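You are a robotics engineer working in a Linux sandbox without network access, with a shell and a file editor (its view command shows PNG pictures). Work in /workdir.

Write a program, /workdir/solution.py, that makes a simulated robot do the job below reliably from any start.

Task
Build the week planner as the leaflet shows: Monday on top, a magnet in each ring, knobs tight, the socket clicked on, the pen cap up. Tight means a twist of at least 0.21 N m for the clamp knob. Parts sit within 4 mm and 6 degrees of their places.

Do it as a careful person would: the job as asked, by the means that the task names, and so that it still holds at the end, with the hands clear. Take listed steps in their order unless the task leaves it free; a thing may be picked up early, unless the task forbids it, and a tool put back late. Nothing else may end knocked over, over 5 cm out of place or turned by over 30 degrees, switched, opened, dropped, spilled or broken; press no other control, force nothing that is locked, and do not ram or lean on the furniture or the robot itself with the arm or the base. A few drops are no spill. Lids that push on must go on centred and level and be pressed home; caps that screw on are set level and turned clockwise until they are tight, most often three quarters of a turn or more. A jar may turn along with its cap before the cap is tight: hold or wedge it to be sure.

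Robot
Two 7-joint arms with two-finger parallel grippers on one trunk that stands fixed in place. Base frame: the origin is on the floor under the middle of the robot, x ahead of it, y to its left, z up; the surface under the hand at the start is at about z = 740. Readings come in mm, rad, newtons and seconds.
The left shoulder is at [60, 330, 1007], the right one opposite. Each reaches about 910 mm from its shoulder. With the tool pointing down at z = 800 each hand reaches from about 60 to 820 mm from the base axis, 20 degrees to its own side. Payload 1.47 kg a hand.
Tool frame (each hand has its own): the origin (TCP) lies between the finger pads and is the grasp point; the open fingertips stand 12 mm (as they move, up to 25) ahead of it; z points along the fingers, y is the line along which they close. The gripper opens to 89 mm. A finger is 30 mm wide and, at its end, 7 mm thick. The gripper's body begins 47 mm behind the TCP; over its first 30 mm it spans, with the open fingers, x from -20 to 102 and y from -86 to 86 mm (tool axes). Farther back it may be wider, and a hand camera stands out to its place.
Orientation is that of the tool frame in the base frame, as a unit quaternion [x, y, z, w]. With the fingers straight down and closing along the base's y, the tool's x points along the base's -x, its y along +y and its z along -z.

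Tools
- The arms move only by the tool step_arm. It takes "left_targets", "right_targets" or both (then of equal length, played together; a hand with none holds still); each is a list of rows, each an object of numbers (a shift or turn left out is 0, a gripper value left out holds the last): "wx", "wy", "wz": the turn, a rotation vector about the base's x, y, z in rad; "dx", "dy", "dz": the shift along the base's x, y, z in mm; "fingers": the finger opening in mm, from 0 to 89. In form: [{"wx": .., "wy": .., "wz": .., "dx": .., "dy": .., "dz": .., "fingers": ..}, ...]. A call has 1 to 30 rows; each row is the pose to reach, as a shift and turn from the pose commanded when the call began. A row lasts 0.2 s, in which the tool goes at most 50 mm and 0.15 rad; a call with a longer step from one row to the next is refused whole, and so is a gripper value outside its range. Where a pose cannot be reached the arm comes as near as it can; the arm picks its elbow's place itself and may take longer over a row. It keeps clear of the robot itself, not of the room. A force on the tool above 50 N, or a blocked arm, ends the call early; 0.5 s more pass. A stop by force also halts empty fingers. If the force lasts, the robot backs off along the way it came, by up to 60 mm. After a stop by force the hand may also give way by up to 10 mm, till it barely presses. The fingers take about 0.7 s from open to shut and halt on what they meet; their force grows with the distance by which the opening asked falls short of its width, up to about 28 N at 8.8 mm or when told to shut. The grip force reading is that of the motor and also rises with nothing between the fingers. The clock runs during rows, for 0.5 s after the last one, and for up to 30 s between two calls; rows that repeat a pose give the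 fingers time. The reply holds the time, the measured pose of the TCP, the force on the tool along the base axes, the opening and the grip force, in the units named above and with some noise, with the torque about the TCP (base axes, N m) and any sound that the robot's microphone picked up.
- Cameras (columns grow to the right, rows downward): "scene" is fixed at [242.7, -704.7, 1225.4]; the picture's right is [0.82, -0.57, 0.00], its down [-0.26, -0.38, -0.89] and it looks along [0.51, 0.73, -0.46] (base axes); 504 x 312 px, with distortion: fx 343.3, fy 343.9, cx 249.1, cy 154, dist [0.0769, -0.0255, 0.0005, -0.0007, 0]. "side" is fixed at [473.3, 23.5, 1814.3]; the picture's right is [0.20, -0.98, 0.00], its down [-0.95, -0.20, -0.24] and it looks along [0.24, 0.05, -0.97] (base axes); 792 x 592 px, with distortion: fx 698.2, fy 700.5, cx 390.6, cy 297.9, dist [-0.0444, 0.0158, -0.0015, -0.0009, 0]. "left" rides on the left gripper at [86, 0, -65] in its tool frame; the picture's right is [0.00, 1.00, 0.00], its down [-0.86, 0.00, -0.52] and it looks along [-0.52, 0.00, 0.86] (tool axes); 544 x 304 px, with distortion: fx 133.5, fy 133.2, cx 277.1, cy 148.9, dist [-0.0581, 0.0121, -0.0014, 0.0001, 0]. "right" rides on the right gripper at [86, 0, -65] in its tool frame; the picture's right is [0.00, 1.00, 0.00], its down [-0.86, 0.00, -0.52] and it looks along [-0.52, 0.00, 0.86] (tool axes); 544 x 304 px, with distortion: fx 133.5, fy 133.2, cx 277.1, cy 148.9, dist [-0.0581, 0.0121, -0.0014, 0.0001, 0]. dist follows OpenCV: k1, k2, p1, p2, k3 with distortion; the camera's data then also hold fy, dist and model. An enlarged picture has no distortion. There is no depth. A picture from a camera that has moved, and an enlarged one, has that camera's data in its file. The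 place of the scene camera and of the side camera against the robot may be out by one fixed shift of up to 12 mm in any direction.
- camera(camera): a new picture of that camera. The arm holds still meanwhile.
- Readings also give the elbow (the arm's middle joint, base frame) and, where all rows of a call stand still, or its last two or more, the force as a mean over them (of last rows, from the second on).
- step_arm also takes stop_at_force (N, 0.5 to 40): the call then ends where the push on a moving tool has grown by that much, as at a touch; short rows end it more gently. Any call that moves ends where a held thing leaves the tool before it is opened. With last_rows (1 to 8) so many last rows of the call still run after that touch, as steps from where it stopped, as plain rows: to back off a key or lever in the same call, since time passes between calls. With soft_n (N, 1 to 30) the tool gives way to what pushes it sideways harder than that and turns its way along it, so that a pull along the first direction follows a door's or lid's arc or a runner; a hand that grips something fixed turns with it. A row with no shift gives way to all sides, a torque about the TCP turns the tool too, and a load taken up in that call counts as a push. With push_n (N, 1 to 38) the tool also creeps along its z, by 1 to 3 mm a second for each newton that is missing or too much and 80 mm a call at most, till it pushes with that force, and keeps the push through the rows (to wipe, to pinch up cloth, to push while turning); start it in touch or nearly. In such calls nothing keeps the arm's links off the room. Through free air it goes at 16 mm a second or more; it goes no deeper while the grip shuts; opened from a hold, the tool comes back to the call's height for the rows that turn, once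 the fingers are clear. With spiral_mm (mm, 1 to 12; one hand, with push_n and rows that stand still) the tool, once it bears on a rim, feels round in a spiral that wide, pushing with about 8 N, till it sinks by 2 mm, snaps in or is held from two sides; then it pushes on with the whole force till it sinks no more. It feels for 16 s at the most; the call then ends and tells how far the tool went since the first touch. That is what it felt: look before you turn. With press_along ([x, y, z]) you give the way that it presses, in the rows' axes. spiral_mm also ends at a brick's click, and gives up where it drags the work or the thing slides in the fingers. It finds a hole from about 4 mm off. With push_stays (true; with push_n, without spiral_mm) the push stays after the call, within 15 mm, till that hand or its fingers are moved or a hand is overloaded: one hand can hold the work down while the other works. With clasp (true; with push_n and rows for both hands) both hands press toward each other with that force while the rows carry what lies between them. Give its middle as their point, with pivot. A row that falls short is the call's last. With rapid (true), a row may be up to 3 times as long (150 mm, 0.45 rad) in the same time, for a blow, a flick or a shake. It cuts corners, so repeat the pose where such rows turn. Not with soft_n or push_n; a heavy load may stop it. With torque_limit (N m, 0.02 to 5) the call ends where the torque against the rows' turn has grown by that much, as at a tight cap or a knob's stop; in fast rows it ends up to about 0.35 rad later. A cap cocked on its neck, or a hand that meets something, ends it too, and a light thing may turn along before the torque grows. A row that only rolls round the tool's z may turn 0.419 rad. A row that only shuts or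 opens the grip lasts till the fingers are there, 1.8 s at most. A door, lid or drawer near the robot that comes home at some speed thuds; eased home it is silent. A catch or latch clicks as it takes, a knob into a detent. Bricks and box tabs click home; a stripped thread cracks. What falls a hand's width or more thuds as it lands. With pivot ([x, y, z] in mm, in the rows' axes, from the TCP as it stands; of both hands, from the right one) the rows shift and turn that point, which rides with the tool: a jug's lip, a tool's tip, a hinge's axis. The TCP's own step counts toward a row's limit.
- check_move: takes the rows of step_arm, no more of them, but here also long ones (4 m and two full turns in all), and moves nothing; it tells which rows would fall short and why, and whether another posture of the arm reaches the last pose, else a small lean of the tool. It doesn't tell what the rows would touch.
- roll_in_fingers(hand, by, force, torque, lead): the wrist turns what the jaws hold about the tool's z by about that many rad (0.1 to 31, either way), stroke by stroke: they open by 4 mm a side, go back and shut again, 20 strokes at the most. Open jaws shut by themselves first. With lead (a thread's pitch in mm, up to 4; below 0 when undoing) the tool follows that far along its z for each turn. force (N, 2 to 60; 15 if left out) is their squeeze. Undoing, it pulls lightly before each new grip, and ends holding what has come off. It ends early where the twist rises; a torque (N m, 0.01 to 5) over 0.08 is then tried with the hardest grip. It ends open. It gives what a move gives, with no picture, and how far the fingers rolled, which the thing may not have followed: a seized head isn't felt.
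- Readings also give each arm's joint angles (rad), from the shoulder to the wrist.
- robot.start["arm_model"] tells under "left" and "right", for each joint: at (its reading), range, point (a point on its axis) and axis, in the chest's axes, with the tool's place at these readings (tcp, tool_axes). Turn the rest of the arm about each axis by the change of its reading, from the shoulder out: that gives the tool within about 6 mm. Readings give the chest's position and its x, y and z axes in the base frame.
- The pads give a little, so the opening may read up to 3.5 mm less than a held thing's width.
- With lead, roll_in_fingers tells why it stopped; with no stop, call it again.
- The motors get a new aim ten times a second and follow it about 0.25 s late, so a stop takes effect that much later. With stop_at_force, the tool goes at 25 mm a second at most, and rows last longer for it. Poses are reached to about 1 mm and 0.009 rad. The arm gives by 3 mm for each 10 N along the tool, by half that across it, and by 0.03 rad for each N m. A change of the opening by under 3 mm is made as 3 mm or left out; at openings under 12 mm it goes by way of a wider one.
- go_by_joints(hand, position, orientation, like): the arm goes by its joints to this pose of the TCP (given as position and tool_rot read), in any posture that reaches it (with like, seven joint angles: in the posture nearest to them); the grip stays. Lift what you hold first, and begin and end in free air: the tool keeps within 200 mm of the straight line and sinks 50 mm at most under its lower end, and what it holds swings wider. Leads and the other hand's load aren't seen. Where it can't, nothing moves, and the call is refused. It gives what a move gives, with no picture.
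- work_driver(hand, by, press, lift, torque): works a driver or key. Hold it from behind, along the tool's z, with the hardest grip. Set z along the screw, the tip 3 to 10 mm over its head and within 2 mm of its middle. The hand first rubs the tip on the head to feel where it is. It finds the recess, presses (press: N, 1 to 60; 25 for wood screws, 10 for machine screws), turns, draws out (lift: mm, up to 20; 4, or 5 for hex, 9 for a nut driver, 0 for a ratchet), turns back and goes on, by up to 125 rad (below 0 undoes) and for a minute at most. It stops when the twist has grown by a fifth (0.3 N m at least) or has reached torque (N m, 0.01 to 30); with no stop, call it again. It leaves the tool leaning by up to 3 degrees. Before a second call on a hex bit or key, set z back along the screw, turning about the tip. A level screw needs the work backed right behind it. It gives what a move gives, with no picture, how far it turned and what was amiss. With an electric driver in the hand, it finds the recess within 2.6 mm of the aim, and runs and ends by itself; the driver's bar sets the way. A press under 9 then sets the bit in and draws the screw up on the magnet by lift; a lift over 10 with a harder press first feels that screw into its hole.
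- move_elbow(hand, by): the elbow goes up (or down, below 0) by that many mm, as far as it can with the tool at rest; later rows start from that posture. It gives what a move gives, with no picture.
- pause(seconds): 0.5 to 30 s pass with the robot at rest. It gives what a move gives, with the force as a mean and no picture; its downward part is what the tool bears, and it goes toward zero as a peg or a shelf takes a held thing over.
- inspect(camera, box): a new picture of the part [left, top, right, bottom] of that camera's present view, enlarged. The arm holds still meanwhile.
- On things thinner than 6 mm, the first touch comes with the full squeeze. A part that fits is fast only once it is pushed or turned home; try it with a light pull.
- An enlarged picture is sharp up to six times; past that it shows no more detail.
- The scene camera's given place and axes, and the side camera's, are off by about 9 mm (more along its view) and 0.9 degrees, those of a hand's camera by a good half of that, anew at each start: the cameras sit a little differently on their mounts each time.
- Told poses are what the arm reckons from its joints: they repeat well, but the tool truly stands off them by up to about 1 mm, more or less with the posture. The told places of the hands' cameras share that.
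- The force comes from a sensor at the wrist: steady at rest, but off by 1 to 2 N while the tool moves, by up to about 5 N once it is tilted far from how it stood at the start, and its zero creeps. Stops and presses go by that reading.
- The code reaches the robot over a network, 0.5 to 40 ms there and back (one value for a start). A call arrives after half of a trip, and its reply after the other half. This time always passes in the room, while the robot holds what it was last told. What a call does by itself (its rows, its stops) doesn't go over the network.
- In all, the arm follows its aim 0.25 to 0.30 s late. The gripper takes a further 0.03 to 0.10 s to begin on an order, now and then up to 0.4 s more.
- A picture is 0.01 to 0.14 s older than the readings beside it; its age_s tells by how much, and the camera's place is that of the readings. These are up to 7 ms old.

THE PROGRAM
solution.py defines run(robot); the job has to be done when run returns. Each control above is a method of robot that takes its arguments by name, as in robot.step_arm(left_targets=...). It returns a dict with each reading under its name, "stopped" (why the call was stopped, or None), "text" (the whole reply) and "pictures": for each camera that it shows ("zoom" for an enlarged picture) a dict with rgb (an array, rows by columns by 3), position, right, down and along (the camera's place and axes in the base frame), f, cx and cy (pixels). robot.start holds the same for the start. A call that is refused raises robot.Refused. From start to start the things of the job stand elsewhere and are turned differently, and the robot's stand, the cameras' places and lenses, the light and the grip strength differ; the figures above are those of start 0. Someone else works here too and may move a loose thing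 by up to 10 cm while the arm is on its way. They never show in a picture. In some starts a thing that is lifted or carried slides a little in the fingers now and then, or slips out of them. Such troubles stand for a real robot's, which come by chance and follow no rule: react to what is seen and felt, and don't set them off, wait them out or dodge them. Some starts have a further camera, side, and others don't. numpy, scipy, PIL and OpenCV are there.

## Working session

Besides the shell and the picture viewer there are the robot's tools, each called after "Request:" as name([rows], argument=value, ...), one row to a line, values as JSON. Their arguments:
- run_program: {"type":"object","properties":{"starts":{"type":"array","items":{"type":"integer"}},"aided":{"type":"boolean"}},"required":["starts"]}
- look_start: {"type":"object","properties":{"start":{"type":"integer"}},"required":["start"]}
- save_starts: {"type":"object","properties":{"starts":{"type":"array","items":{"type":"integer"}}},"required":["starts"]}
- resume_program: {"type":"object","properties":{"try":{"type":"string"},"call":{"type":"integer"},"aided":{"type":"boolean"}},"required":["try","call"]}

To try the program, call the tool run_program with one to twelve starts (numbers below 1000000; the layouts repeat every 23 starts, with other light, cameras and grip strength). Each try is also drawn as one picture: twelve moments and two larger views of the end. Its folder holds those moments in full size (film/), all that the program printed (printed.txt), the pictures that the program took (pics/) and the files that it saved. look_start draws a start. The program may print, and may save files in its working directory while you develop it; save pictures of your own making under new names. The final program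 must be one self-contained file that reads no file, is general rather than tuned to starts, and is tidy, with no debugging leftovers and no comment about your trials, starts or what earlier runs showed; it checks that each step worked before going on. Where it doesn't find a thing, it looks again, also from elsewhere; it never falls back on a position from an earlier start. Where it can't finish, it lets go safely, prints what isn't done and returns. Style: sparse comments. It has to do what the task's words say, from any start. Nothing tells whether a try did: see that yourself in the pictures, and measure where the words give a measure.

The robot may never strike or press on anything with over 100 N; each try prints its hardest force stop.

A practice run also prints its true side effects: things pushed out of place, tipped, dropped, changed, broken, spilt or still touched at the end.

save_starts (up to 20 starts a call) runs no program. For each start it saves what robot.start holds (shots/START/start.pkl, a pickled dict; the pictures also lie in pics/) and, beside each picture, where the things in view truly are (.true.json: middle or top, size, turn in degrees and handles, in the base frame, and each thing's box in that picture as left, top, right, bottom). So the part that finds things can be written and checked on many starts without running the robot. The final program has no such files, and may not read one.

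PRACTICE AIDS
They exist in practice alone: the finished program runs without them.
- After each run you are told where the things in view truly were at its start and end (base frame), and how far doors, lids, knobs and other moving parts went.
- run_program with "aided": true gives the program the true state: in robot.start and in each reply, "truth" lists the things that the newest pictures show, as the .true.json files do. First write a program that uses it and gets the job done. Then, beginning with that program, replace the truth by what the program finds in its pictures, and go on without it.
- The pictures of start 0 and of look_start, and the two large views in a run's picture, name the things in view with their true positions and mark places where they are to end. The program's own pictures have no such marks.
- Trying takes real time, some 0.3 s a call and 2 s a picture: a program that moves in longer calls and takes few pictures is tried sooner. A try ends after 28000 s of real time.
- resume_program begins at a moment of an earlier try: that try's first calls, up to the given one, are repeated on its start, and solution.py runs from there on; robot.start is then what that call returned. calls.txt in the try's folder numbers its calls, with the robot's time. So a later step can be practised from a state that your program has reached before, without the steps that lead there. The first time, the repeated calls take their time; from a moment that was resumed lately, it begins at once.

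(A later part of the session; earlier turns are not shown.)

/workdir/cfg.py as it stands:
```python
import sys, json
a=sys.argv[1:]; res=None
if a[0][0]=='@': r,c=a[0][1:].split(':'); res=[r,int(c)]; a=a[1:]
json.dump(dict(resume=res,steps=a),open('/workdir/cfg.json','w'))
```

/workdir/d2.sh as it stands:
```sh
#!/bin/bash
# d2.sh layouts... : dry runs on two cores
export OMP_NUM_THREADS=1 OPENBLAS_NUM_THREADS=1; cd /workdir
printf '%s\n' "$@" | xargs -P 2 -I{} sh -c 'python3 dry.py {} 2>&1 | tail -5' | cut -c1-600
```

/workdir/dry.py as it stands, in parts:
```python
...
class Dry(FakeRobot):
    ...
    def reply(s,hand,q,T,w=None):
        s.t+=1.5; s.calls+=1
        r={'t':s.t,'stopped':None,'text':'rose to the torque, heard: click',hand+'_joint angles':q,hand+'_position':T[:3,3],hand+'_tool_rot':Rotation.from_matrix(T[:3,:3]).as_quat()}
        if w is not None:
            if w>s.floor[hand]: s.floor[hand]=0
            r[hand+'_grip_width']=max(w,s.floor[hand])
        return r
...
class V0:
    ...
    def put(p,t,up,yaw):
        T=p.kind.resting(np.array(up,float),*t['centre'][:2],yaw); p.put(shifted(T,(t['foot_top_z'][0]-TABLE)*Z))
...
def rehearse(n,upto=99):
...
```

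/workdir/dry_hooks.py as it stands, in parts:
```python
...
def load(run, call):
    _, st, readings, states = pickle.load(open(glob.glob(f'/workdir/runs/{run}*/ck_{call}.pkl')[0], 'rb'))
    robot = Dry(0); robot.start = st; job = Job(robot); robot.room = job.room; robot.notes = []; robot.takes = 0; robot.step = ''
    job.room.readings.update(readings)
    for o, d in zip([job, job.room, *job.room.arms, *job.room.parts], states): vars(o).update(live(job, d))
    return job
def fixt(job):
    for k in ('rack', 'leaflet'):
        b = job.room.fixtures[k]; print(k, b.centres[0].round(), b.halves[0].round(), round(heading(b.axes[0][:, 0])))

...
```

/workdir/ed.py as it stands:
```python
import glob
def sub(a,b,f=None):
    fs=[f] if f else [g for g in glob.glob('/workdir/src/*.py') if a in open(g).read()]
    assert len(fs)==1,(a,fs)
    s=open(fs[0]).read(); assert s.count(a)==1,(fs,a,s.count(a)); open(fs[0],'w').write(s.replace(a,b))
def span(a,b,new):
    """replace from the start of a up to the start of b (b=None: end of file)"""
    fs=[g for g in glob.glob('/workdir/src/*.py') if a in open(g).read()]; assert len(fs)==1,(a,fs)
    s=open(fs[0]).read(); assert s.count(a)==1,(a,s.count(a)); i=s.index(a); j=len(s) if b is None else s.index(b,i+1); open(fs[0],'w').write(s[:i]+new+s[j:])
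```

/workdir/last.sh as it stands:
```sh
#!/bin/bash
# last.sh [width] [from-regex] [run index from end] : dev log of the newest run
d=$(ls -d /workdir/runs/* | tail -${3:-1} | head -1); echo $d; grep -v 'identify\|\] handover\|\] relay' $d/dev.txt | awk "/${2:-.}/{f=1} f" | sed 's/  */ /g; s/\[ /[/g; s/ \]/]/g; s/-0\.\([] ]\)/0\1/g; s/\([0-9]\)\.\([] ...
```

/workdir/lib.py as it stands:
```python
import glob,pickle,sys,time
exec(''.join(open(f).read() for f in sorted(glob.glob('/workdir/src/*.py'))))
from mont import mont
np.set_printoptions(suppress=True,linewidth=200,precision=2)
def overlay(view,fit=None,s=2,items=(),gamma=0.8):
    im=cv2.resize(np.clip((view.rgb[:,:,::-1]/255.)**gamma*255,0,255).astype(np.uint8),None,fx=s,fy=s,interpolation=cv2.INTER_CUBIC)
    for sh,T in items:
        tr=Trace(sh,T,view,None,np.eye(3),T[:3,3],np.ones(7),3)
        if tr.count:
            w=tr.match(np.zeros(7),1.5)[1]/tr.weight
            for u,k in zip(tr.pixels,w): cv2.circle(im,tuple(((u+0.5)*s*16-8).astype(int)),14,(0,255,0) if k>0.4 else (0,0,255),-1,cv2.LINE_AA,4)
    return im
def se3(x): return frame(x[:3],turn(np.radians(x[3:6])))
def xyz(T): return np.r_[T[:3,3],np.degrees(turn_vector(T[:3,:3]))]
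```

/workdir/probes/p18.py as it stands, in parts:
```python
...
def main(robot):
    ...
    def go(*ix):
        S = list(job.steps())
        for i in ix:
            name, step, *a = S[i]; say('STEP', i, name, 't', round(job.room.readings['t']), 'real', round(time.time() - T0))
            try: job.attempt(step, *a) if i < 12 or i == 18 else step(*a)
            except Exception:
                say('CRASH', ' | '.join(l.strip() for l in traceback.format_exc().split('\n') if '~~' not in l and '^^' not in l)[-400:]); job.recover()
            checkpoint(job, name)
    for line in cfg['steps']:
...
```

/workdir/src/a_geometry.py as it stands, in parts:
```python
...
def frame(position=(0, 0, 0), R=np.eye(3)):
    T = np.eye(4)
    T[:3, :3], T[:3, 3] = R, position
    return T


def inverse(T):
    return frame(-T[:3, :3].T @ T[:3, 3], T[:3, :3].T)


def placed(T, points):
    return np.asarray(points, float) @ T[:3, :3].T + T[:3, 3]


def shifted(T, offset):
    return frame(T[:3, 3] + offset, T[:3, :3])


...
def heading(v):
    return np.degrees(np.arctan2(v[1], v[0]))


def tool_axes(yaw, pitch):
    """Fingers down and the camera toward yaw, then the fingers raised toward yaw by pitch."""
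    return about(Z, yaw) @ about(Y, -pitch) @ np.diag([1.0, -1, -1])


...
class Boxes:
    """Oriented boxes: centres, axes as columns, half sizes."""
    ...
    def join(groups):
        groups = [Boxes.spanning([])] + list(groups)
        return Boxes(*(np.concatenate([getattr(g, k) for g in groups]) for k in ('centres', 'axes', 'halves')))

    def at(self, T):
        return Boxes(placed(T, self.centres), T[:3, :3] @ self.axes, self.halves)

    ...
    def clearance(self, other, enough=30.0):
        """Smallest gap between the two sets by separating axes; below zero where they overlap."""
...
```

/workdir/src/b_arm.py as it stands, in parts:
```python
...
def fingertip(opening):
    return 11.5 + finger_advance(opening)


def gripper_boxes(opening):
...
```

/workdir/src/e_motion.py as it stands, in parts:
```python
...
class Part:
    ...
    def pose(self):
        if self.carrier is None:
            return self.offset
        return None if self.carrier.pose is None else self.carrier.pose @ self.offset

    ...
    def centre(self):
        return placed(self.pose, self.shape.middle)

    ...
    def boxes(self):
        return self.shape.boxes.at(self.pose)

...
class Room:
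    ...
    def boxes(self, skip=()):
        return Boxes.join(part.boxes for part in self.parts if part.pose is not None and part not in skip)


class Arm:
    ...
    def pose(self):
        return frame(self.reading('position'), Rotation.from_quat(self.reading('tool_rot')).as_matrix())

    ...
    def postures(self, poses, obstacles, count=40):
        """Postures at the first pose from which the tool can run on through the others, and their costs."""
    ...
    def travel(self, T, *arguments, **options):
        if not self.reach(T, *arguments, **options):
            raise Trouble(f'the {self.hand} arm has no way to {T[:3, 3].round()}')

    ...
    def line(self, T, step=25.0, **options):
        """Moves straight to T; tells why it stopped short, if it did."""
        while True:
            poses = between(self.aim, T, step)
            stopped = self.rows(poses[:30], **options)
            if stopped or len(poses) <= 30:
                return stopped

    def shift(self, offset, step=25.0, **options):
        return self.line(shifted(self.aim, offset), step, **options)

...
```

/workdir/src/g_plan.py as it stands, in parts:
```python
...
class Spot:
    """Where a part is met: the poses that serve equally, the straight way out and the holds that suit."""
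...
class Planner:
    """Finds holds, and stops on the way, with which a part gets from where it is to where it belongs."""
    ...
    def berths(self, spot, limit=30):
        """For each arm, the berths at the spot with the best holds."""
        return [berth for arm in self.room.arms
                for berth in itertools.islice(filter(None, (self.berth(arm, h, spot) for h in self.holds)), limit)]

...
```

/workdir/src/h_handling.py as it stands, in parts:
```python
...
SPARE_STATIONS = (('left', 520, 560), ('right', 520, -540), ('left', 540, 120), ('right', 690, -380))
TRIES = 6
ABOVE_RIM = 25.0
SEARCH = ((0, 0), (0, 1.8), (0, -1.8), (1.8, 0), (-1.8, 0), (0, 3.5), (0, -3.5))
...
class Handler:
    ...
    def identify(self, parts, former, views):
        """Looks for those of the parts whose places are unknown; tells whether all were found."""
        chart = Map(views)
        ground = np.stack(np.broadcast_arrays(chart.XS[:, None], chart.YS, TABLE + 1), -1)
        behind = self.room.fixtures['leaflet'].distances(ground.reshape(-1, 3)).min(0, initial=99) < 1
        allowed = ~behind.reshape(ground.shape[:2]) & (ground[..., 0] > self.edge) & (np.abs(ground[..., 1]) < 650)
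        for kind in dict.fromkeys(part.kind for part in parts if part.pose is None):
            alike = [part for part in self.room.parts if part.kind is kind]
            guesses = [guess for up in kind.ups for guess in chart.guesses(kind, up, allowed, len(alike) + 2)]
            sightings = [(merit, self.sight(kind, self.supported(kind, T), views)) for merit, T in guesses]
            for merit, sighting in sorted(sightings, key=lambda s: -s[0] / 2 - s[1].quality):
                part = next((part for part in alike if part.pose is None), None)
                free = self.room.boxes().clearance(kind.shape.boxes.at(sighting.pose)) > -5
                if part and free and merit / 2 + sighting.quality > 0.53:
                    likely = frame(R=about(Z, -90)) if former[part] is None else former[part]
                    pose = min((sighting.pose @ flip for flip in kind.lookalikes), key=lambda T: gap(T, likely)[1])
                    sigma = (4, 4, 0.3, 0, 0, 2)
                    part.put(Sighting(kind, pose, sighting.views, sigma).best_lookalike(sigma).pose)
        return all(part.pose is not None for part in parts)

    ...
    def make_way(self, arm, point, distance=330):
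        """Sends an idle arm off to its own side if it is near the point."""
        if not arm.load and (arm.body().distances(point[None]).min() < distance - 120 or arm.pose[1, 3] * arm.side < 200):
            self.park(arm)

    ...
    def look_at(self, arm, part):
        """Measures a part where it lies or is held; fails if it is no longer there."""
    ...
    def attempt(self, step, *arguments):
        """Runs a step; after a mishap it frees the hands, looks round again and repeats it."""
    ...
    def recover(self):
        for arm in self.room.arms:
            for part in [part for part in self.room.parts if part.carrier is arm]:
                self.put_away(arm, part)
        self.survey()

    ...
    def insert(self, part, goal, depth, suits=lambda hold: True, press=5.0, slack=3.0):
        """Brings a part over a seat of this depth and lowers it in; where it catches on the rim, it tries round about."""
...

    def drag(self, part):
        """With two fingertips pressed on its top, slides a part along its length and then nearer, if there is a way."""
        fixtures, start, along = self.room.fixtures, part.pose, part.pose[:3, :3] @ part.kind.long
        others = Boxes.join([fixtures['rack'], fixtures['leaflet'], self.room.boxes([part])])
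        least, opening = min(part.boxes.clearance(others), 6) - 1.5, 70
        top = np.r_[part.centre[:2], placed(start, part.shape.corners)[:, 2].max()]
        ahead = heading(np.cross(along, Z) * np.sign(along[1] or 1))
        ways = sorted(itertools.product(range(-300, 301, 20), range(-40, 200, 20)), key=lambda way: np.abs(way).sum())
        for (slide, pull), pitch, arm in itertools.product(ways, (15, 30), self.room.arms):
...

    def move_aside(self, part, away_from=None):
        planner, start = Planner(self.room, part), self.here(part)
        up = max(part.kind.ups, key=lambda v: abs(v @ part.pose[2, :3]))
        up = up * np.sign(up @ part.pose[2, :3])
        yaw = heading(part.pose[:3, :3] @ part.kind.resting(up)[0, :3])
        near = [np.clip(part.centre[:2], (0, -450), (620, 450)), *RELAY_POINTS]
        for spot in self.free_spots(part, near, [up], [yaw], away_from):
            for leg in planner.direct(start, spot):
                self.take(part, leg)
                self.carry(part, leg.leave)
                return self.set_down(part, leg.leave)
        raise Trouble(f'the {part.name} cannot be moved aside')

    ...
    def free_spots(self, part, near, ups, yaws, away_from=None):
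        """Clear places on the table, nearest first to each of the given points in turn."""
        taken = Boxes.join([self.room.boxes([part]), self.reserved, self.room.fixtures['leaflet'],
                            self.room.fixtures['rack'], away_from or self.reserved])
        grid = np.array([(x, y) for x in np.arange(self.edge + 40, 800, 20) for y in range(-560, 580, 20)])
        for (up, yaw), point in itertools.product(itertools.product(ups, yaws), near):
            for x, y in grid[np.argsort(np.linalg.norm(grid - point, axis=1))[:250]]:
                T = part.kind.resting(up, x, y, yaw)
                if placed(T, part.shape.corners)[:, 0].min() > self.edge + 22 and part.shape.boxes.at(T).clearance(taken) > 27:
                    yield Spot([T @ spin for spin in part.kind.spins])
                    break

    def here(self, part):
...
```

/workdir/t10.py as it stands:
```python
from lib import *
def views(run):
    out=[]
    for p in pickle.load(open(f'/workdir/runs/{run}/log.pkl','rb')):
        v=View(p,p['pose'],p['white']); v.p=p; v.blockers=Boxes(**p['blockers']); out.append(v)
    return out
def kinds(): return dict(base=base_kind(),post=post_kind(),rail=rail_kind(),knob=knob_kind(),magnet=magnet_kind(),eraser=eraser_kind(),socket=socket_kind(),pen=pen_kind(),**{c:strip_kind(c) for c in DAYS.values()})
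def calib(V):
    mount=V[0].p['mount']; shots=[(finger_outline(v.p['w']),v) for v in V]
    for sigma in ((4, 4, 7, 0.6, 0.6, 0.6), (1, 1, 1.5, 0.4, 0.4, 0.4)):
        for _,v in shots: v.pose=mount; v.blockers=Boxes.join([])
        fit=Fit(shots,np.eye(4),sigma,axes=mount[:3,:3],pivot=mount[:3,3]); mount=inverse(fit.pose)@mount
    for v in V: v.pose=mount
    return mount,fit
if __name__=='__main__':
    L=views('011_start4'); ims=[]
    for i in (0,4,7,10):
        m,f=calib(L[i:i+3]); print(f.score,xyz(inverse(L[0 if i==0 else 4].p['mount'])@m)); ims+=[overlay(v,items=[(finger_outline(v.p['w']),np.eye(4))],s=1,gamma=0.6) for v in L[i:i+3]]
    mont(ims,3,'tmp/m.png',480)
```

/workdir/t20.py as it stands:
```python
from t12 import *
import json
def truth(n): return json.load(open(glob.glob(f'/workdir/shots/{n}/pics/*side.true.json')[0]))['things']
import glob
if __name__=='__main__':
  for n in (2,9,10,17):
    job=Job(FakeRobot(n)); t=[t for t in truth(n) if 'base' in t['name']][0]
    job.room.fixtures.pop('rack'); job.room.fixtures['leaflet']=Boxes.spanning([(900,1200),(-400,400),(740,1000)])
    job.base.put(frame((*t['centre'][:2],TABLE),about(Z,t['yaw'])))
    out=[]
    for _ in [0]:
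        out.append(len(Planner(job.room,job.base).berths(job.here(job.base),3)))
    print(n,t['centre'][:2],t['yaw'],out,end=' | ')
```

```bash
cd /workdir; python3 - <<'EOF'
from ed import *
span("    def drag(self, part):","    def move_aside(self, part, away_from=None):",'''    def drag_ways(self, part):
        """Ways into the open for a flat part, first along its length and then nearer: the corner and the end."""
        fixtures, along = self.room.fixtures, part.pose[:3, :3] @ part.kind.long
        others = Boxes.join([fixtures['rack'], fixtures['leaflet'], self.room.boxes([part])])
        least, planner = min(part.boxes.clearance(others), 6) - 1.5, Planner(self.room, part)
        ways = itertools.product(range(-300, 301, 20), range(-40, 200, 20))
        for slide, pull in sorted(ways, key=lambda way: np.abs(way).sum()):
            corner, end = slide * along, slide * along - pull * X
            offsets = [*np.linspace(0 * X, corner, 12), *np.linspace(corner, end, 6)]
            corners = placed(part.pose, part.shape.corners) + end
            if (corners[:, 0].min() > self.edge + 25 and np.abs(corners[:, 1]).max() < 660
                    and part.boxes.at(frame(end)).clearance(others) > 25
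                    and all(part.boxes.at(frame(offset)).clearance(others) > least for offset in offsets)
                    and planner.berths(Spot([shifted(part.pose, end + 20 * X)]), 1)):
                yield corner, end, offsets

    def drag(self, part):
        """Slides a flat part into the open with two fingertips pressed on its top; tells whether there was a way."""
        start, along, opening = part.pose, part.pose[:3, :3] @ part.kind.long, 70
        top = np.r_[part.centre[:2], placed(start, part.shape.corners)[:, 2].max()]
        ahead = heading(np.cross(along, Z)) % 180
        for corner, end, offsets in itertools.islice(self.drag_ways(part), 12):
            for pitch, yaw, arm in itertools.product((15, 30), (ahead, ahead - 180), self.room.arms):
                R = tool_axes(yaw, pitch)
                tool, obstacles = frame(top - R @ (-16, 0, fingertip(opening)), R), arm.obstacles([part])
                poses = [shifted(tool, offset) for offset in (50 * Z, 0 * Z, corner, end, end + 50 * Z)]
                room = min(gripper_boxes(opening).at(shifted(tool, offset)).clearance(obstacles) for offset in offsets)
                if room > 2 and len(arm.postures(poses, obstacles, 10)[1]):
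                    self.make_way(arm.other, top)
                    arm.travel(poses[0], poses[1:], opening=opening)
                    self.look_at(arm, part)
                    tool = part.pose @ inverse(start) @ tool
                    arm.line(shifted(tool, 8 * Z))
                    arm.line(shifted(tool, -5 * Z), 1, stop_at_force=7)
                    if not arm.shift(corner, 10):
                        arm.shift(end - corner, 10)
                    arm.shift(50 * Z)
                    part.put(shifted(part.pose, end))
                    self.look_at(arm, part)
                    return True
        return False

''')
EOF
./d2.sh 3 7 20 11; python3 dry.py 11 v | grep -A4 'STEP 10' | cut -c1-250
```

```text
  drag False [785. 372. 743.] [785. 372. 743.] 0.4s
3 [624.  52.] 1:5 2:2 6:FAIL(the Wednesday strip is out of reach) 11:2 18:2 20:FAIL(the pen is out of reach) 500 36s
  drag False [787. 340. 743.] [787. 340. 743.] 0.3s
7 [624.  20.] 1:3 2:2 6:FAIL(the Wednesday strip is out of reach) 7:2 11:2 18:2 522 39s
11 [624.  60.] 1:3 2:2 10:3 11:2 527 36s
  drag False [786. 342. 743.] [786. 342. 743.] 0.2s
20 [624.  36.] 1:4 2:2 6:FAIL(the Wednesday strip is out of reach) 11:2 18:2 529 44s
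    STEP 10 the right knob
    TAKE eraser right c5.0 h[-7.  0. 41.] o53 [ 798 -360  781] z[ 0.21  0.15 -0.97] x[0.8 0.6 0.3] -> [ 621 -344  781] z[ 0.21  0.15 -0.97] x[0.8 0.6 0.3]
    TAKE knob right c4.6 h[ 7.  0. 32.] o50 [ 805 -336  771] z[ 0.26 -0.   -0.97] x[ 1.  -0.   0.3] -> [ 621 -477  771] z[ 0.22 -0.13 -0.97] x[ 0.8 -0.5  0.3]
    TAKE knob right c4.6 h[ 0.  0. 27.] o50 [ 627 -480  767] z[ 0.  0. -1.] x[ 0.9 -0.5  0. ] -> [644 -60 980] z[ 0.  0. -1.] x[-0.  1.  0.]
    STEP 11 the left knob
```

```bash
cd /workdir; cat > tmp/u.py <<'EOF'
import sys; sys.path.insert(0,'/workdir')
from dry import *
for n in (3,):
    job=rehearse(n,6); p=job.strips[2]; fixt(job); f=job.room.fixtures
    along=p.pose[:3,:3]@p.kind.long; print(along,p.centre)
    for s in range(-300,301,60):
        b=p.boxes.at(frame(s*along)); print(s,(p.centre+s*along).round(),[round(b.clearance(o),1) for o in (f['rack'],f['leaflet'],job.room.boxes([p]))])
    print([(c.round(),e.round()) for c,e,_ in itertools.islice(job.drag_ways(p),5)])
    print([(q.name[:3],q.centre.round()) for q in job.room.parts if q.carrier is None])
EOF
python3 tmp/u.py; python3 - <<'EOF'
import cv2,glob
cv2.imwrite('/workdir/tmp/m.png',cv2.imread(glob.glob('/workdir/shots/3/pics/*side.png')[0]))
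EOF
```

```text
rack [680. 355. 748.] [78. 85.  8.] 0
leaflet [1134.  109.  780.] [153. 218.  40.] 7
[ 0.03 -1.    0.  ] [785. 372. 743.]
-300 [775. 672. 743.] [30.0, 30.0, 30.0]
-240 [777. 612. 743.] [30.0, 30.0, 30.0]
-180 [779. 552. 743.] [np.float64(10.0), 30.0, 30.0]
-120 [781. 492. 743.] [np.float64(10.0), 30.0, np.float64(17.9)]
-60 [783. 432. 743.] [np.float64(10.0), 30.0, np.float64(15.8)]
0 [785. 372. 743.] [np.float64(10.0), 30.0, np.float64(13.7)]
60 [787. 312. 743.] [np.float64(10.6), 30.0, np.float64(13.4)]
120 [789. 252. 743.] [np.float64(12.7), 30.0, np.float64(13.4)]
180 [791. 192. 743.] [np.float64(14.7), 30.0, np.float64(13.4)]
240 [793. 132. 743.] [np.float64(27.4), 30.0, np.float64(13.4)]
300 [795.  72. 743.] [30.0, 30.0, 30.0]
[(array([   8., -240.,    0.]), array([ -52., -240.,    0.])), (array([   9., -260.,    0.]), array([ -51., -260.,    0.]))]
[('bas', array([624.,  52., 761.])), ('hea', array([ 643., -276.,  750.])), ('Wed', array([785., 372., 743.])), ('Tue', array([635., 338., 759.])), ('Mon', array([680., 369., 759.])), ('pen', array([825., 320., 751.])), ('soc', array([ 744., -344.,  764.])), ('mag', array([527., 260., 751.])), ('mag', array([527.,  92., 751.])), ('mag', array([ 567., -220.,  751.])), ('mag', array([527., 320., 751.])), ('mag', array([ 667., -340.,  751.])), ('era', array([ 882., -248.,  753.])), ('kno', array([ 596., -378.,  746.])), ('kno', array([ 542., -340.,  746.]))]
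```

View /workdir/tmp/m.png

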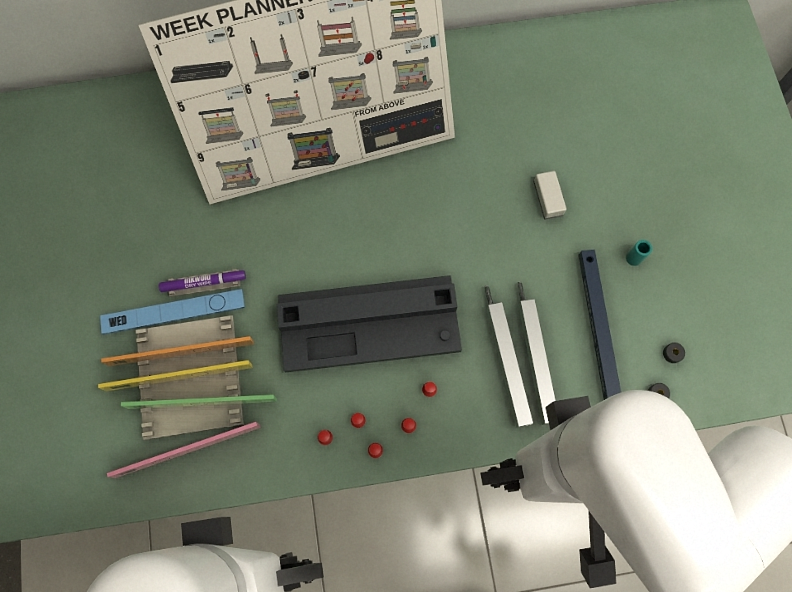

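```bash
cd /workdir; cat > tmp/u.py <<'EOF'
import sys,json,glob,cv2,numpy as np
for n in (0,3,7,20,12):
    f=glob.glob(f'/workdir/shots/{n}/pics/*side.png')[0]; im=cv2.imread(f).astype(float); c=json.load(open(f.replace('.png','.json')))
    R=np.array([c['right'],c['down'],c['along']]); out=''
    for y in range(-1000,1001,40):
        l=R@(np.array([750,y,740])-c['position']); u,v=l[:2]/l[2]*c['f']+[c['cx'],c['cy']]
        if not(0<=u<im.shape[1] and 0<=v<im.shape[0]): out+=' '; continue
        b,g,r=im[int(v),int(u)]; out+='#' if g>r*1.06 else '.'
    print(f'{n:2d}',out)
print('   '+''.join('|' if y%200==0 else ' ' for y in range(-1000,1001,40)))
EOF
python3 tmp/u.py
```

```text
 0             ####################...#########       
 3           ##############.......#....#####          
 7             #######.#.##########....#######        
20        ..##############.#....####...#########..... 
12            ########.#.######.###....########.      
   |    |    |    |    |    |    |    |    |    |    |
```

```bash
cd /workdir; python3 - <<'EOF'
from ed import *
sub("""            corners = placed(part.pose, part.shape.corners) + end
            if (corners[:, 0].min() > self.edge + 25 and np.abs(corners[:, 1]).max() < 660
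                    and part.boxes.at(frame(end)).clearance(others) > 25
""","""            if (self.on_table(part, shifted(part.pose, end)) and part.boxes.at(frame(end)).clearance(others) > 25
""")
sub("""                if placed(T, part.shape.corners)[:, 0].min() > self.edge + 22 and part.shape.boxes.at(T).clearance(taken) > 27:
                    yield Spot([T @ spin for spin in part.kind.spins])
                    break
""","""                if self.on_table(part, T) and part.shape.boxes.at(T).clearance(taken) > 27:
                    yield Spot([T @ spin for spin in part.kind.spins])
                    break

    def on_table(self, part, T):
        x, y, _ = placed(T, part.shape.corners).T
        return x.min() > self.edge + 22 and y.min() > WORK_AREA[0] and y.max() < WORK_AREA[1]
""")
sub("TRIES = 6\n","WORK_AREA = (-600, 715)\nTRIES = 6\n")
sub("& (np.abs(ground[..., 1]) < 650)","& (np.abs(ground[..., 1]) < 700)")
EOF
./d2.sh 3 7 20 12; python3 dry.py 3 v | grep -A4 'STEP 6' | cut -c1-250
```

```text
  drag False [785. 372. 743.] [785. 372. 743.] 0.5s
3 [624.  52.] 1:5 2:2 6:FAIL(the Wednesday strip is out of reach) 11:2 18:2 20:FAIL(the pen is out of reach) 500 35s
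  drag True [787. 340. 743.] [731. 580. 743.] 0.5s
7 [624.  20.] 1:3 2:2 6:2 7:2 11:2 18:2 561 37s
  drag True [786. 342. 743.] [729. 601. 743.] 0.5s
20 [624.  36.] 1:4 2:2 6:2 11:2 18:2 567 32s
12 [624.  44.] 1:5 2:2 5:2 11:2 18:2 571 33s
    STEP 6 the Wednesday strip
  drag False [785. 372. 743.] [785. 372. 743.] 0.5s
    STEP 7 the Tuesday strip
    TAKE Tuesday strip left c3.9 h[-15.   0.  40.] o14 [637 353 784] z[ 0.  0. -1.] x[-0.1 -1.   0. ] -> [644  67 910] z[ 0.  0. -1.] x[ 0. -1.  0.]
    STEP 8 the Monday strip
```

```bash
cd /workdir; python3 - <<'EOF'
from ed import *
sub("part.boxes.at(frame(end)).clearance(others) > 25","part.boxes.at(frame(end)).clearance(others) > 15")
s=open('probes/p18.py').read().replace("try: job.attempt(step, *a) if i < 12 or i == 18 else step(*a)","try: job.attempt(step, *a)")
s=s.replace("""'^^' not in l)[-400:]); job.recover()
            checkpoint""","""'^^' not in l)[-400:]); return
            checkpoint""")
open('probes/p18.py','w').write(s)
EOF
./d2.sh 3 7 20 8; python3 dry.py 3 v | grep -A4 'STEP 6' | cut -c1-250; ./build.sh probes/log.py probes/p18.py; python3 cfg.py "go(*range(21))"
```

```text
  drag True [785. 372. 743.] [718. 572. 743.] 0.3s
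3 [624.  52.] 1:5 2:2 6:2 11:2 18:2 567 40s
  drag True [787. 340. 743.] [731. 580. 743.] 0.7s
7 [624.  20.] 1:3 2:2 6:2 7:2 11:2 18:2 561 40s
8 [632.  28.] 1:3 2:2 11:2 18:2 521 32s
  drag True [786. 342. 743.] [727. 581. 743.] 0.8s
20 [624.  36.] 1:4 2:2 6:2 11:2 18:2 567 37s
    STEP 6 the Wednesday strip
  drag True [785. 372. 743.] [718. 572. 743.] 0.3s
    TAKE Wednesday strip left c6.4 h[ 60. -23.  15.] o50 [720 512 766] z[ 0.  0. -1.] x[-0.  1.  0.] -> [554  14 907] z[ 0.5  -0.7  -0.51] x[0.7 0.  0.7]
    TAKE Wednesday strip right c5.4 h[-37.   0.  38.] o26 [626 -14 973] z[ 0.76  0.63 -0.13] x[ 0.4 -0.3  0.9] -> [644  89 878] z[-0.    0.5  -0.87] x[-0.   0.9  0.5]
    STEP 7 the Tuesday strip
2130 solution.py
```

Request:
run_program(starts=[3,12], aided=true)

```text
start 3: the program ran to its end; ended at 510 s after 460 calls; force stops 0; side effects: none; picture: runs/034_start3/film.png
truly, at the start (base frame, mm): planner base middle [717.0, 73.0, 760.0], turned -92.0 degrees; grooved post middle [635.0, -172.0, 751.0], turned -91.0 degrees; grooved post middle [637.0, -126.0, 751.0], turned -87.0 degrees; head rail middle [643.0, -276.0, 750.0], turned -4.0 degrees; day strip middle [716.0, 363.0, 759.0], turned -90.0 degrees; pin magnet middle [557.0, 162.0, 751.0], turned -54.0 degrees; day strip middle [569.0, 366.0, 755.0], turned -80.0 degrees; pin magnet middle [527.0, 92.0, 751.0], turned -57.0 degrees; day strip middle [785.0, 372.0, 743.0], turned -88.0 degrees; pin magnet middle [603.0, -2.0, 751.0], turned -85.0 degrees; day strip middle [635.0, 338.0, 759.0], turned -96.0 degrees; pin magnet middle [575.0, 111.0, 751.0], turned -97.0 degrees; day strip middle [680.0, 369.0, 759.0], turned -90.0 degrees; pin magnet middle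 [555.0, 38.0, 751.0], turned -87.0 degrees; planner pen middle [825.0, 320.0, 751.0], turned -180.0 degrees; mini eraser middle [882.0, -248.0, 753.0], turned 2.0 degrees
truly, at the end (base frame, mm): planner base middle [624.0, 53.0, 760.0], turned -90.0 degrees; grooved post middle [644.0, 168.0, 856.0], turned -90.0 degrees; grooved post middle [644.0, -62.0, 856.0], turned 90.0 degrees; head rail middle [643.0, -276.0, 750.0], turned -4.0 degrees; day strip middle [644.0, 53.0, 795.0], turned -90.0 degrees; pin magnet middle [543.0, 240.0, 752.0], turned -39.0 degrees; day strip middle [644.0, 53.0, 825.0], turned -90.0 degrees; pin magnet middle [527.0, 92.0, 751.0], turned -57.0 degrees; day strip middle [717.0, 571.0, 743.0], turned -88.0 degrees; pin magnet middle [563.0, -220.0, 752.0], turned -174.0 degrees; day strip middle [635.0, 338.0, 759.0], turned -96.0 degrees; pin magnet middle [523.0, 300.0, 752.0], turned -97.0 degrees; day strip middle [680.0, 369.0, 759.0], turned -90.0 degrees; pin magnet middle [623.0, -219.0, 752.0], turned -87.0 degrees; planner pen middle [825.0, 320.0, 751.0], turned -180.0 degrees; mini eraser middle [882.0, -248.0, 753.0], turned 2.0 degrees

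start 12: the program ran to its end; ended at 1574 s after 1121 calls; force stops 0; side effects: planner magnet on the floor; planner magnet on the floor; planner magnet on the floor; planner magnet on the floor; picture: runs/034_start12/film.png
truly, at the start (base frame, mm): planner base middle [715.0, 46.0, 760.0], turned -82.0 degrees; grooved post middle [751.0, -145.0, 751.0], turned -98.0 degrees; grooved post middle [706.0, -211.0, 751.0], turned -87.0 degrees; head rail middle [787.0, -288.0, 750.0], turned -1.0 degrees; day strip middle [729.0, 356.0, 759.0], turned -90.0 degrees; pin magnet middle [596.0, 77.0, 751.0], turned -79.0 degrees; day strip middle [578.0, 347.0, 743.0], turned -90.0 degrees; pin magnet middle [561.0, 170.0, 751.0], turned -83.0 degrees; day strip middle [774.0, 380.0, 755.0], turned -89.0 degrees; pin magnet middle [600.0, 124.0, 751.0], turned -77.0 degrees; day strip middle [541.0, 359.0, 755.0], turned -96.0 degrees; pin magnet middle [605.0, -17.0, 751.0], turned -118.0 degrees; day strip middle [627.0, 376.0, 759.0], turned -92.0 degrees; pin magnet middle [598.0, -134.0, 751.0], turned -67.0 degrees; planner pen middle [825.0, 320.0, 751.0], turned -180.0 degrees; mini eraser middle [820.0, -369.0, 753.0], turned -25.0 degrees
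truly, at the end (base frame, mm): planner base middle [625.0, 43.0, 760.0], turned -90.0 degrees; grooved post middle [645.0, -72.0, 857.0], turned 90.0 degrees; grooved post middle [644.0, 158.0, 857.0], turned -90.0 degrees; head rail middle [644.0, 43.0, 944.0], turned 90.0 degrees; day strip middle [645.0, 43.0, 795.0], turned -90.0 degrees; pin magnet middle [-198.0, -1041.0, 10.0], turned 126.0 degrees; day strip middle [645.0, 43.0, 825.0], turned -90.0 degrees; pin magnet middle [539.0, 829.0, 10.0], turned -112.0 degrees; day strip middle [645.0, 43.0, 855.0], turned -90.0 degrees; pin magnet middle [-326.0, -1056.0, 10.0], turned -48.0 degrees; day strip middle [645.0, 43.0, 885.0], turned -90.0 degrees; pin magnet middle [646.0, -72.0, 12.0], turned 35.0 degrees; day strip middle [644.0, 43.0, 915.0], turned -90.0 degrees; pin magnet middle [630.0, 11.0, 910.0], turned -90.0 degrees; planner pen middle [825.0, 320.0, 751.0], turned -180.0 degrees; mini eraser middle [820.0, -369.0, 753.0], turned -25.0 degrees
```

```bash
cd /workdir; ./last.sh 220 'STEP 6' 2 | tail -50; echo; ./last.sh 200 'STEP 12' 1 | grep -v 'see \(light\|dark\)' | head -150
```

```text
[916] TAKE magnet left c4.4 h[0 0 37] o36 [681 240 777] z[0 0 -1] x[0.3 -1 0] -> [604 8 916] z[1 0 0] x[0 1 0]
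[920] see magnet [155] q 0.56 n 158 mm 0.30 d [-0.1 0.34 -0.24] [0.03 0.03 0.24]
[924] see magnet [156] q 0.35 n 102 mm 0.30 d [-0.1 0.56 0] [0.04 0.02 0]
[926] see magnet [157] q 0.40 n 102 mm 0.30 d [-0.02 0.06 -0.07] [0.03 0.03 0]
[926] see magnet [157] q 0.41 n 102 mm 0.30 d [-0.09 0.29 -0.33] [0.16 0.06 0]
[926] held 15.4 true[-0.5 -0.9 0.3] y-68 t0
[934] see magnet [158] q 0.25 n 106 mm 0.30 d [0.02 -0.05 0.03] [0 -0.01 -0.03]
[934] see magnet [158] q 0.25 n 106 mm 0.30 d [0.05 -0.08 0.02] [0 -0.01 -0.1]
[935] site 159 q 0.74 n 465 d [-3.33 3.62 -0.42] [0.11 -0.99 0.08] eye [502 94 918]
[947] lower end [1.1 0 -3.2 -0.2 -0.3 0] F [0.8 0 -0.4 0 0 0] steps 12 maxlat 0.8 maxT 0.05 Fz 
[950] site 160 q 0.63 n 436 d [-1.53 2.12 -0.26] [0.11 -0.69 0.18] eye [538 97 915]
[950] see magnet [160] q 0.09 n 151 mm 0.30 d [0.04 -0.94 -5.86] [0 -0.08 0]
[951] TROUBLE the magnet has fallen off
[952] ~ go_by_joints heard: thud, thud, thud
[964] found 161 166 1.0 magn MISSING; magn MISSING; magn MISSING
[985] found 161 174 1.7 magn MISSING; magn MISSING; magn MISSING
[985] TAKE magnet right c3.9 h[0 0 37] o36 [600 -320 778] z[0 0 -1] x[0.7 0.7 0] -> [604 8 916] z[1 0 0] x[0 -1 0]
[988] see magnet [175] q 0.52 n 156 mm 0.30 d [0.32 -0.61 0.05] [-0.08 0.05 0.24]
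[992] see magnet [176] q 0.26 n 103 mm 0.30 d [-0.08 -0.01 0.03] [-0.03 0.07 0]
[994] see magnet [177] q 0.26 n 103 mm 0.30 d [-0.05 -0.04 -0.05] [-0.08 0.09 0]
[994] see magnet [177] q 0.27 n 103 mm 0.30 d [0.1 0.08 0.21] [-0.45 0.46 0]
[994] held 15.4 true[0.4 0.9 -0.3] y-108 t0
[1000] see magnet [178] q 0.26 n 103 mm 0.30 d [-0.07 -0.08 0] [0 0 -0.04]
[1000] see magnet [178] q 0.26 n 103 mm 0.30 d [-0.4 -0.4 -0.01] [0 0.01 -0.06]
[1001] site 179 q 0.63 n 423 d [-1.35 -0.01 1.14] [0.08 -0.42 0.48] eye [512 -72 914]
[1013] lower end [-1.3 0.4 -3.1 -0.1 0.2 -0.1] F [0.2 -0.3 -0.5 0 0 0] steps 12 maxlat 0.5 maxT 0.06 Fz 
[1016] site 180 q 0.58 n 454 d [-1.71 -0.02 1.06] [0.25 -0.64 0.21] eye [551 -72 914]
[1016] see magnet [180] q 0.21 n 166 mm 0.30 d [-0.01 2.87 -5.14] [0 0.09 0.01]
[1017] TROUBLE the magnet has fallen off
[1018] ~ go_by_joints heard: thud, thud, thud, thud
[1033] found 181 186 0.9 magn MISSING; magn MISSING; magn MISSING; magn MISSING
[1053] found 181 194 1.5 magn MISSING; magn MISSING; magn MISSING; magn MISSING
[1053] TAKE magnet right c4.1 h[0 0 37] o36 [540 -319 778] z[0 0 -1] x[0.7 -0.7 0] -> [604 8 916] z[1 0 0] x[0 -1 0]
[1056] see magnet [195] q 0.54 n 156 mm 0.30 d [-0.28 -0.13 -0.1] [0.09 0.06 0.32]
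[1060] see magnet [196] q 0.38 n 103 mm 0.30 d [0.43 -0.34 0.16] [0.03 0.03 0]
[1062] see magnet [197] q 0.33 n 103 mm 0.30 d [0 -0.04 0.07] [0.01 0.05 0]
[1062] see magnet [197] q 0.33 n 103 mm 0.30 d [0.26 -0.32 0.49] [0.18 0.22 0]
[1062] held 15.4 true[1.1 -0.5 0.2] y177 t0
[1068] see magnet [198] q 0.26 n 103 mm 0.30 d [-0.02 -0.09 0.01] [0 -0.01 -0.01]
[1068] see magnet [198] q 0.26 n 103 mm 0.30 d [-0.27 -0.31 0] [0 -0.01 0.11]
[1069] site 199 q 0.66 n 417 d [-2.26 -0.02 0.75] [0.19 -0.62 0.3] eye [512 -71 914]
[1081] lower end [-0.9 0.5 -2.8 -0.1 0.1 -0.1] F [0.1 0.3 -0.2 0 0 0] steps 12 maxlat 0.6 maxT 0.10 Fz 
[1084] site 200 q 0.51 n 450 d [-0.7 -0.02 1.27] [0.1 -0.54 0.57] eye [551 -72 913]
[1084] see magnet [200] q 0.18 n 151 mm 0.30 d [-0.16 4.43 -5.41] [0 0.29 0]
[1085] TROUBLE the magnet has fallen off
[1086] ~ go_by_joints heard: thud, thud, thud
[1101] found 201 206 0.8 magn MISSING; magn MISSING; magn MISSING; magn MISSING; magn MISSING
[1121] found 201 214 1.4 magn MISSING; magn MISSING; magn MISSING; magn MISSING; magn MISSING
[1121] TROUBLE no magnet is to be seen
[1121] CRASH cent call last): | File "solution.py", line 2090, in go | try: job.attempt(step, *a) | File "solution.py", line 1545, in attempt | return step(*arguments) | File "solution.py", line 1849, in stick_magnet | m

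/workdir/runs/034_start3
```

```bash
cd /workdir; ./last.sh 230 'STEP 6' 1 | tail -32; echo; ./last.sh 200 'STEP 12' 2 | head -48
```

```text
/workdir/runs/034_start3
[369] STEP 6 the Wednesday strip t 408 real 409
[376] see blue [67] q 0.62 n 201 mm 0.24 d [-1.27 -0.03 -0.1] [0.04 0.03 -0.24]
[382] see blue [68] q 0.70 n 203 mm 0.00 d [0.36 -0.98 -0.91] [0.03 0 0.18]
[382] TROUBLE the Wednesday strip is out of reach
[396] found 69 74 0.4 
[396] TROUBLE the Wednesday strip is out of reach
[412] found 75 80 0.4 
[412] TROUBLE the Wednesday strip is out of reach
[428] found 81 86 0.4 
[428] TROUBLE the Wednesday strip is out of reach
[444] found 87 92 0.4 
[444] TROUBLE the Wednesday strip is out of reach
[460] found 93 98 0.4 
[460] TROUBLE the Wednesday strip is out of reach
[460] CRASH ) | File "solution.py", line 1788, in fit_in | berth = self.insert(part, goal, depth, **options) | File "solution.py", line 1571, in insert | berth = self.bring(part, spot) | File "solution.py", line 1527, in bring | s

/workdir/runs/034_start12
[761] STEP 12 finding the rings t 1209 real 1478
[767] site 112 q 0.71 n 593 d [-0.67 -0.65 -0.51] [0.09 0.26 -0.07] eye [429 44 963]
[767] STEP 13 the Monday magnet t 1219 real 1486
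[767] TAKE magnet right c5.1 h[5 0 40] o36 [590 -134 780] z[0.26 0 -0.97] x[-1 0 -0.3] -> [602 13 916] z[0.97 -0.25 0] x[0.3 1 0]
[774] see magnet [113] q 0.59 n 166 mm 0.30 d [4.08 -0.26 -0.05] [-0.05 -0.09 -0.52]
[778] see magnet [114] q 0.29 n 121 mm 0.30 d [-0.31 0.03 0.08] [0.03 -0.01 -0.01]
[780] see magnet [115] q 0.27 n 121 mm 0.30 d [0.03 -0.01 0.05] [0.01 -0.04 0]
[780] see magnet [115] q 0.27 n 121 mm 0.30 d [-0.27 0.01 0.29] [0.01 -0.32 0]
[780] held 15.4 true[-1.5 0.5 0.1] y-67 t0
[785] see magnet [116] q 0.22 n 121 mm 0.30 d [-0.05 -0.04 -0.04] [0 0 -0.05]
[785] see magnet [116] q 0.22 n 121 mm 0.30 d [-0.14 0.06 -0.03] [0 -0.01 -0.45]
[786] site 117 q 0.69 n 452 d [-3.29 1.46 0.96] [0.11 -0.47 -0.5] eye [532 105 917]
[797] lower end [-0.2 -0.4 -3.5 0 0.2 0.3] F [-1.2 -0.3 0.1 0 0 0] steps 11 maxlat 1.2 maxT 0.07 Fz -3:1
[800] site 118 q 0.59 n 416 d [-2.47 4.96 0.89] [0.06 -0.27 -0.58] eye [568 107 918]
[800] see magnet [118] q 0.23 n 151 mm 0.30 d [0.74 -2.74 -5.36] [0 0.14 -0.05]
[801] TROUBLE the magnet has fallen off
[817] found 119 124 1.1 magn MISSING
[837] found 119 132 2.0 magn MISSING
[837] TAKE magnet right c3.9 h[0 0 37] o36 [540 -160 777] z[0 0 -1] x[1 0.3 0] -> [604 8 916] z[1 0 0] x[0 -1 0]
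[840] see magnet [133] q 0.53 n 156 mm 0.30 d [0.23 -0.18 0.14] [-0.05 0.09 0.25]
[844] see magnet [134] q 0.28 n 103 mm 0.30 d [-0.08 0.02 0.27] [0.01 0.06 0]
[846] see magnet [135] q 0.26 n 103 mm 0.30 d [-0.04 -0.03 0.01] [-0.02 0.04 0]
[846] see magnet [135] q 0.27 n 103 mm 0.30 d [0 -0.03 0.06] [-0.07 0.23 0]
[846] held 15.4 true[1 0.5 -0.1] y-118 t0
[852] see magnet [136] q 0.26 n 103 mm 0.30 d [-0.09 -0.11 0.02] [0 0 -0.06]
[852] see magnet [136] q 0.27 n 103 mm 0.30 d [-0.3 -0.32 0.01] [0 0 -0.12]
[853] site 137 q 0.64 n 412 d [-2.34 -0.02 1.33] [0.12 -0.52 0.38] eye [512 -72 914]
[865] lower end [-1.4 0.5 -3 -0.2 0.4 -0.1] F [0.1 -0.3 0.1 0 0 0] steps 12 maxlat 0.5 maxT 0.06 Fz 
[868] site 138 q 0.60 n 445 d [-2.61 -0.03 1] [0.17 -0.44 0.32] eye [550 -73 914]
[868] see magnet [138] q 0.31 n 152 mm 0.30 d [0.57 2.57 -5.36] [0 0.14 0.19]
[873] site 139 q 0.58 n 432 d [-2.41 -0.03 1.01] [0.17 -0.59 0.35] eye [550 -72 913]
[873] see magnet [139] q 0.31 n 150 mm 0.30 d [0.49 2.27 -5.26] [0 0.16 0.13]
[878] site 140 q 0.61 n 432 d [-2.57 -0.03 0.96] [0.15 -0.59 0.44] eye [550 -73 912]
[878] see magnet [140] q 0.30 n 151 mm 0.30 d [0.51 2.36 -5.23] [0 0.16 0.13]
[879] TROUBLE the magnet has fallen off
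[880] ~ go_by_joints heard: thud
[881] ~ go_by_joints heard: thud, thud
[896] found 141 146 1.1 magn MISSING; magn MISSING
[916] found 141 154 1.8 magn MISSING; magn MISSING
[916] TAKE magnet left c4.4 h[0 0 37] o36 [681 240 777] z[0 0 -1] x[0.3 -1 0] -> [604 8 916] z[1 0 0] x[0 1 0]
[920] see magnet [155] q 0.56 n 158 mm 0.30 d [-0.1 0.34 -0.24] [0.03 0.03 0.24]
[924] see magnet [156] q 0.35 n 102 mm 0.30 d [-0.1 0.56 0] [0.04 0.02 0]
[926] see magnet [157] q 0.40 n 102 mm 0.30 d [-0.02 0.06 -0.07] [0.03 0.03 0]
[926] see magnet [157] q 0.41 n 102 mm 0.30 d [-0.09 0.29 -0.33] [0.16 0.06 0]
[926] held 15.4 true[-0.5 -0.9 0.3] y-68 t0
[934] see magnet [158] q 0.25 n 106 mm 0.30 d [0.02 -0.05 0.03] [0 -0.01 -0.03]
[934] see magnet [158] q 0.25 n 106 mm 0.30 d [0.05 -0.08 0.02] [0 -0.01 -0.1]
```

```bash
cd /workdir; cat runs/034_start3/printed.txt | tail -5; tail -4 runs/034_start3/dev.txt | cut -c1-600; grep 'STEP\|TROUBLE' runs/034_start12/dev.txt | cut -c1-120; ls runs/034_start12 | tr '\n' ' '
```

```text
[460] found 93 98 0.4 
[460] handover Wednesday strip NONE 0.0s
[460] TROUBLE the Wednesday strip is out of reach
[460] CRASH ) | File "solution.py", line 1788, in fit_in | berth = self.insert(part, goal, depth, **options) | File "solution.py", line 1571, in insert | berth = self.bring(part, spot) | File "solution.py", line 1527, in bring | self.clear_round(part) | File "solution.py", line 1618, in clear_round | raise Trouble(f'the {part.name} is out of reach') | <run_path>.Trouble: the Wednesday strip is out of reach | 
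[0] STEP 0 finding the parts t 0 real 1
[32] STEP 1 placing the base t 28 real 35
[132] STEP 2 the right post t 150 real 144
[203] STEP 3 the left post t 234 real 231
[255] STEP 4 the Friday strip t 292 real 292
[274] TROUBLE go_by_joints was refused: it found no way there; nothing moved
[279] TROUBLE go_by_joints was refused: it found no way there; nothing moved
[326] STEP 5 the Thursday strip t 376 real 371
[407] STEP 6 the Wednesday strip t 473 real 473
[466] STEP 7 the Tuesday strip t 542 real 540
[521] STEP 8 the Monday strip t 602 real 606
[572] STEP 9 the head rail t 659 real 665
[622] STEP 10 the right knob t 715 real 724
[682] STEP 11 the left knob t 950 real 1062
[761] STEP 12 finding the rings t 1209 real 1478
[767] STEP 13 the Monday magnet t 1219 real 1486
[801] TROUBLE the magnet has fallen off
[879] TROUBLE the magnet has fallen off
[951] TROUBLE the magnet has fallen off
[1017] TROUBLE the magnet has fallen off
[1085] TROUBLE the magnet has fallen off
[1121] TROUBLE no magnet is to be seen
calls.txt ck_132.pkl ck_203.pkl ck_255.pkl ck_32.pkl ck_326.pkl ck_407.pkl ck_466.pkl ck_521.pkl ck_572.pkl ck_622.pkl ck_682.pkl ck_761.pkl ck_767.pkl dev.txt film film.png log.pkl pics printed.txt solution.py 
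```

```bash
cd /workdir; stat -c '%n %y' runs/034_start3/{ck_32.pkl,dev.txt} runs/034_start12/{ck_32.pkl,dev.txt}; sed -n '854,868p' runs/034_start12/calls.txt | cut -c1-260; cat show.py; python3 show.py 034_start12 3 544 117 118 137 138 159 160
```

```text
runs/034_start3/ck_32.pkl 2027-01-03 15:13:10.053364541 +0000
runs/034_start3/dev.txt 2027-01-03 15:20:58.125070277 +0000
runs/034_start12/ck_32.pkl 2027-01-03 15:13:11.075859232 +0000
runs/034_start12/dev.txt 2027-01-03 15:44:46.793130536 +0000
854 1317.2 s step_arm
855 1318.0 s step_arm
856 1318.7 s step_arm
857 1319.5 s step_arm
858 1320.2 s step_arm
859 1321.0 s step_arm
860 1321.8 s step_arm
861 1322.5 s step_arm
862 1323.3 s step_arm
863 1324.0 s step_arm
864 1325.2 s step_arm
865 1326.3 s step_arm
866 1326.4 s inspect
867 1327.5 s step_arm
868 1328.9 s step_arm
from t10 import *
import os, glob, copy
def show(run,cols,w,idx,plain=False):
    if run.lstrip('-').isdigit(): run=os.path.basename(sorted(glob.glob('/workdir/runs/*'))[int(run)])
    V=views(run); K=kinds(); ims=[]
    for i in idx:
        v=V[i]; last={}
        for name,g,T,s,a in v.p['fits']: last[name]=T
        items=[] if plain else [(K[n].shape,T) for n,T in last.items() if n in K]
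        v.pose=v.p.get('pose2',v.pose)
        im=overlay(v,items=items,s=2)
        cv2.putText(im,str(i),(5,40),0,1.4,(0,255,255),3); ims.append(im)
    mont(ims,cols,'/workdir/tmp/m.png',w)
if __name__=='__main__':
    show(sys.argv[1],int(sys.argv[2]),int(sys.argv[3]),[int(a) for a in sys.argv[4:] if a!='p'],'p' in sys.argv)
```

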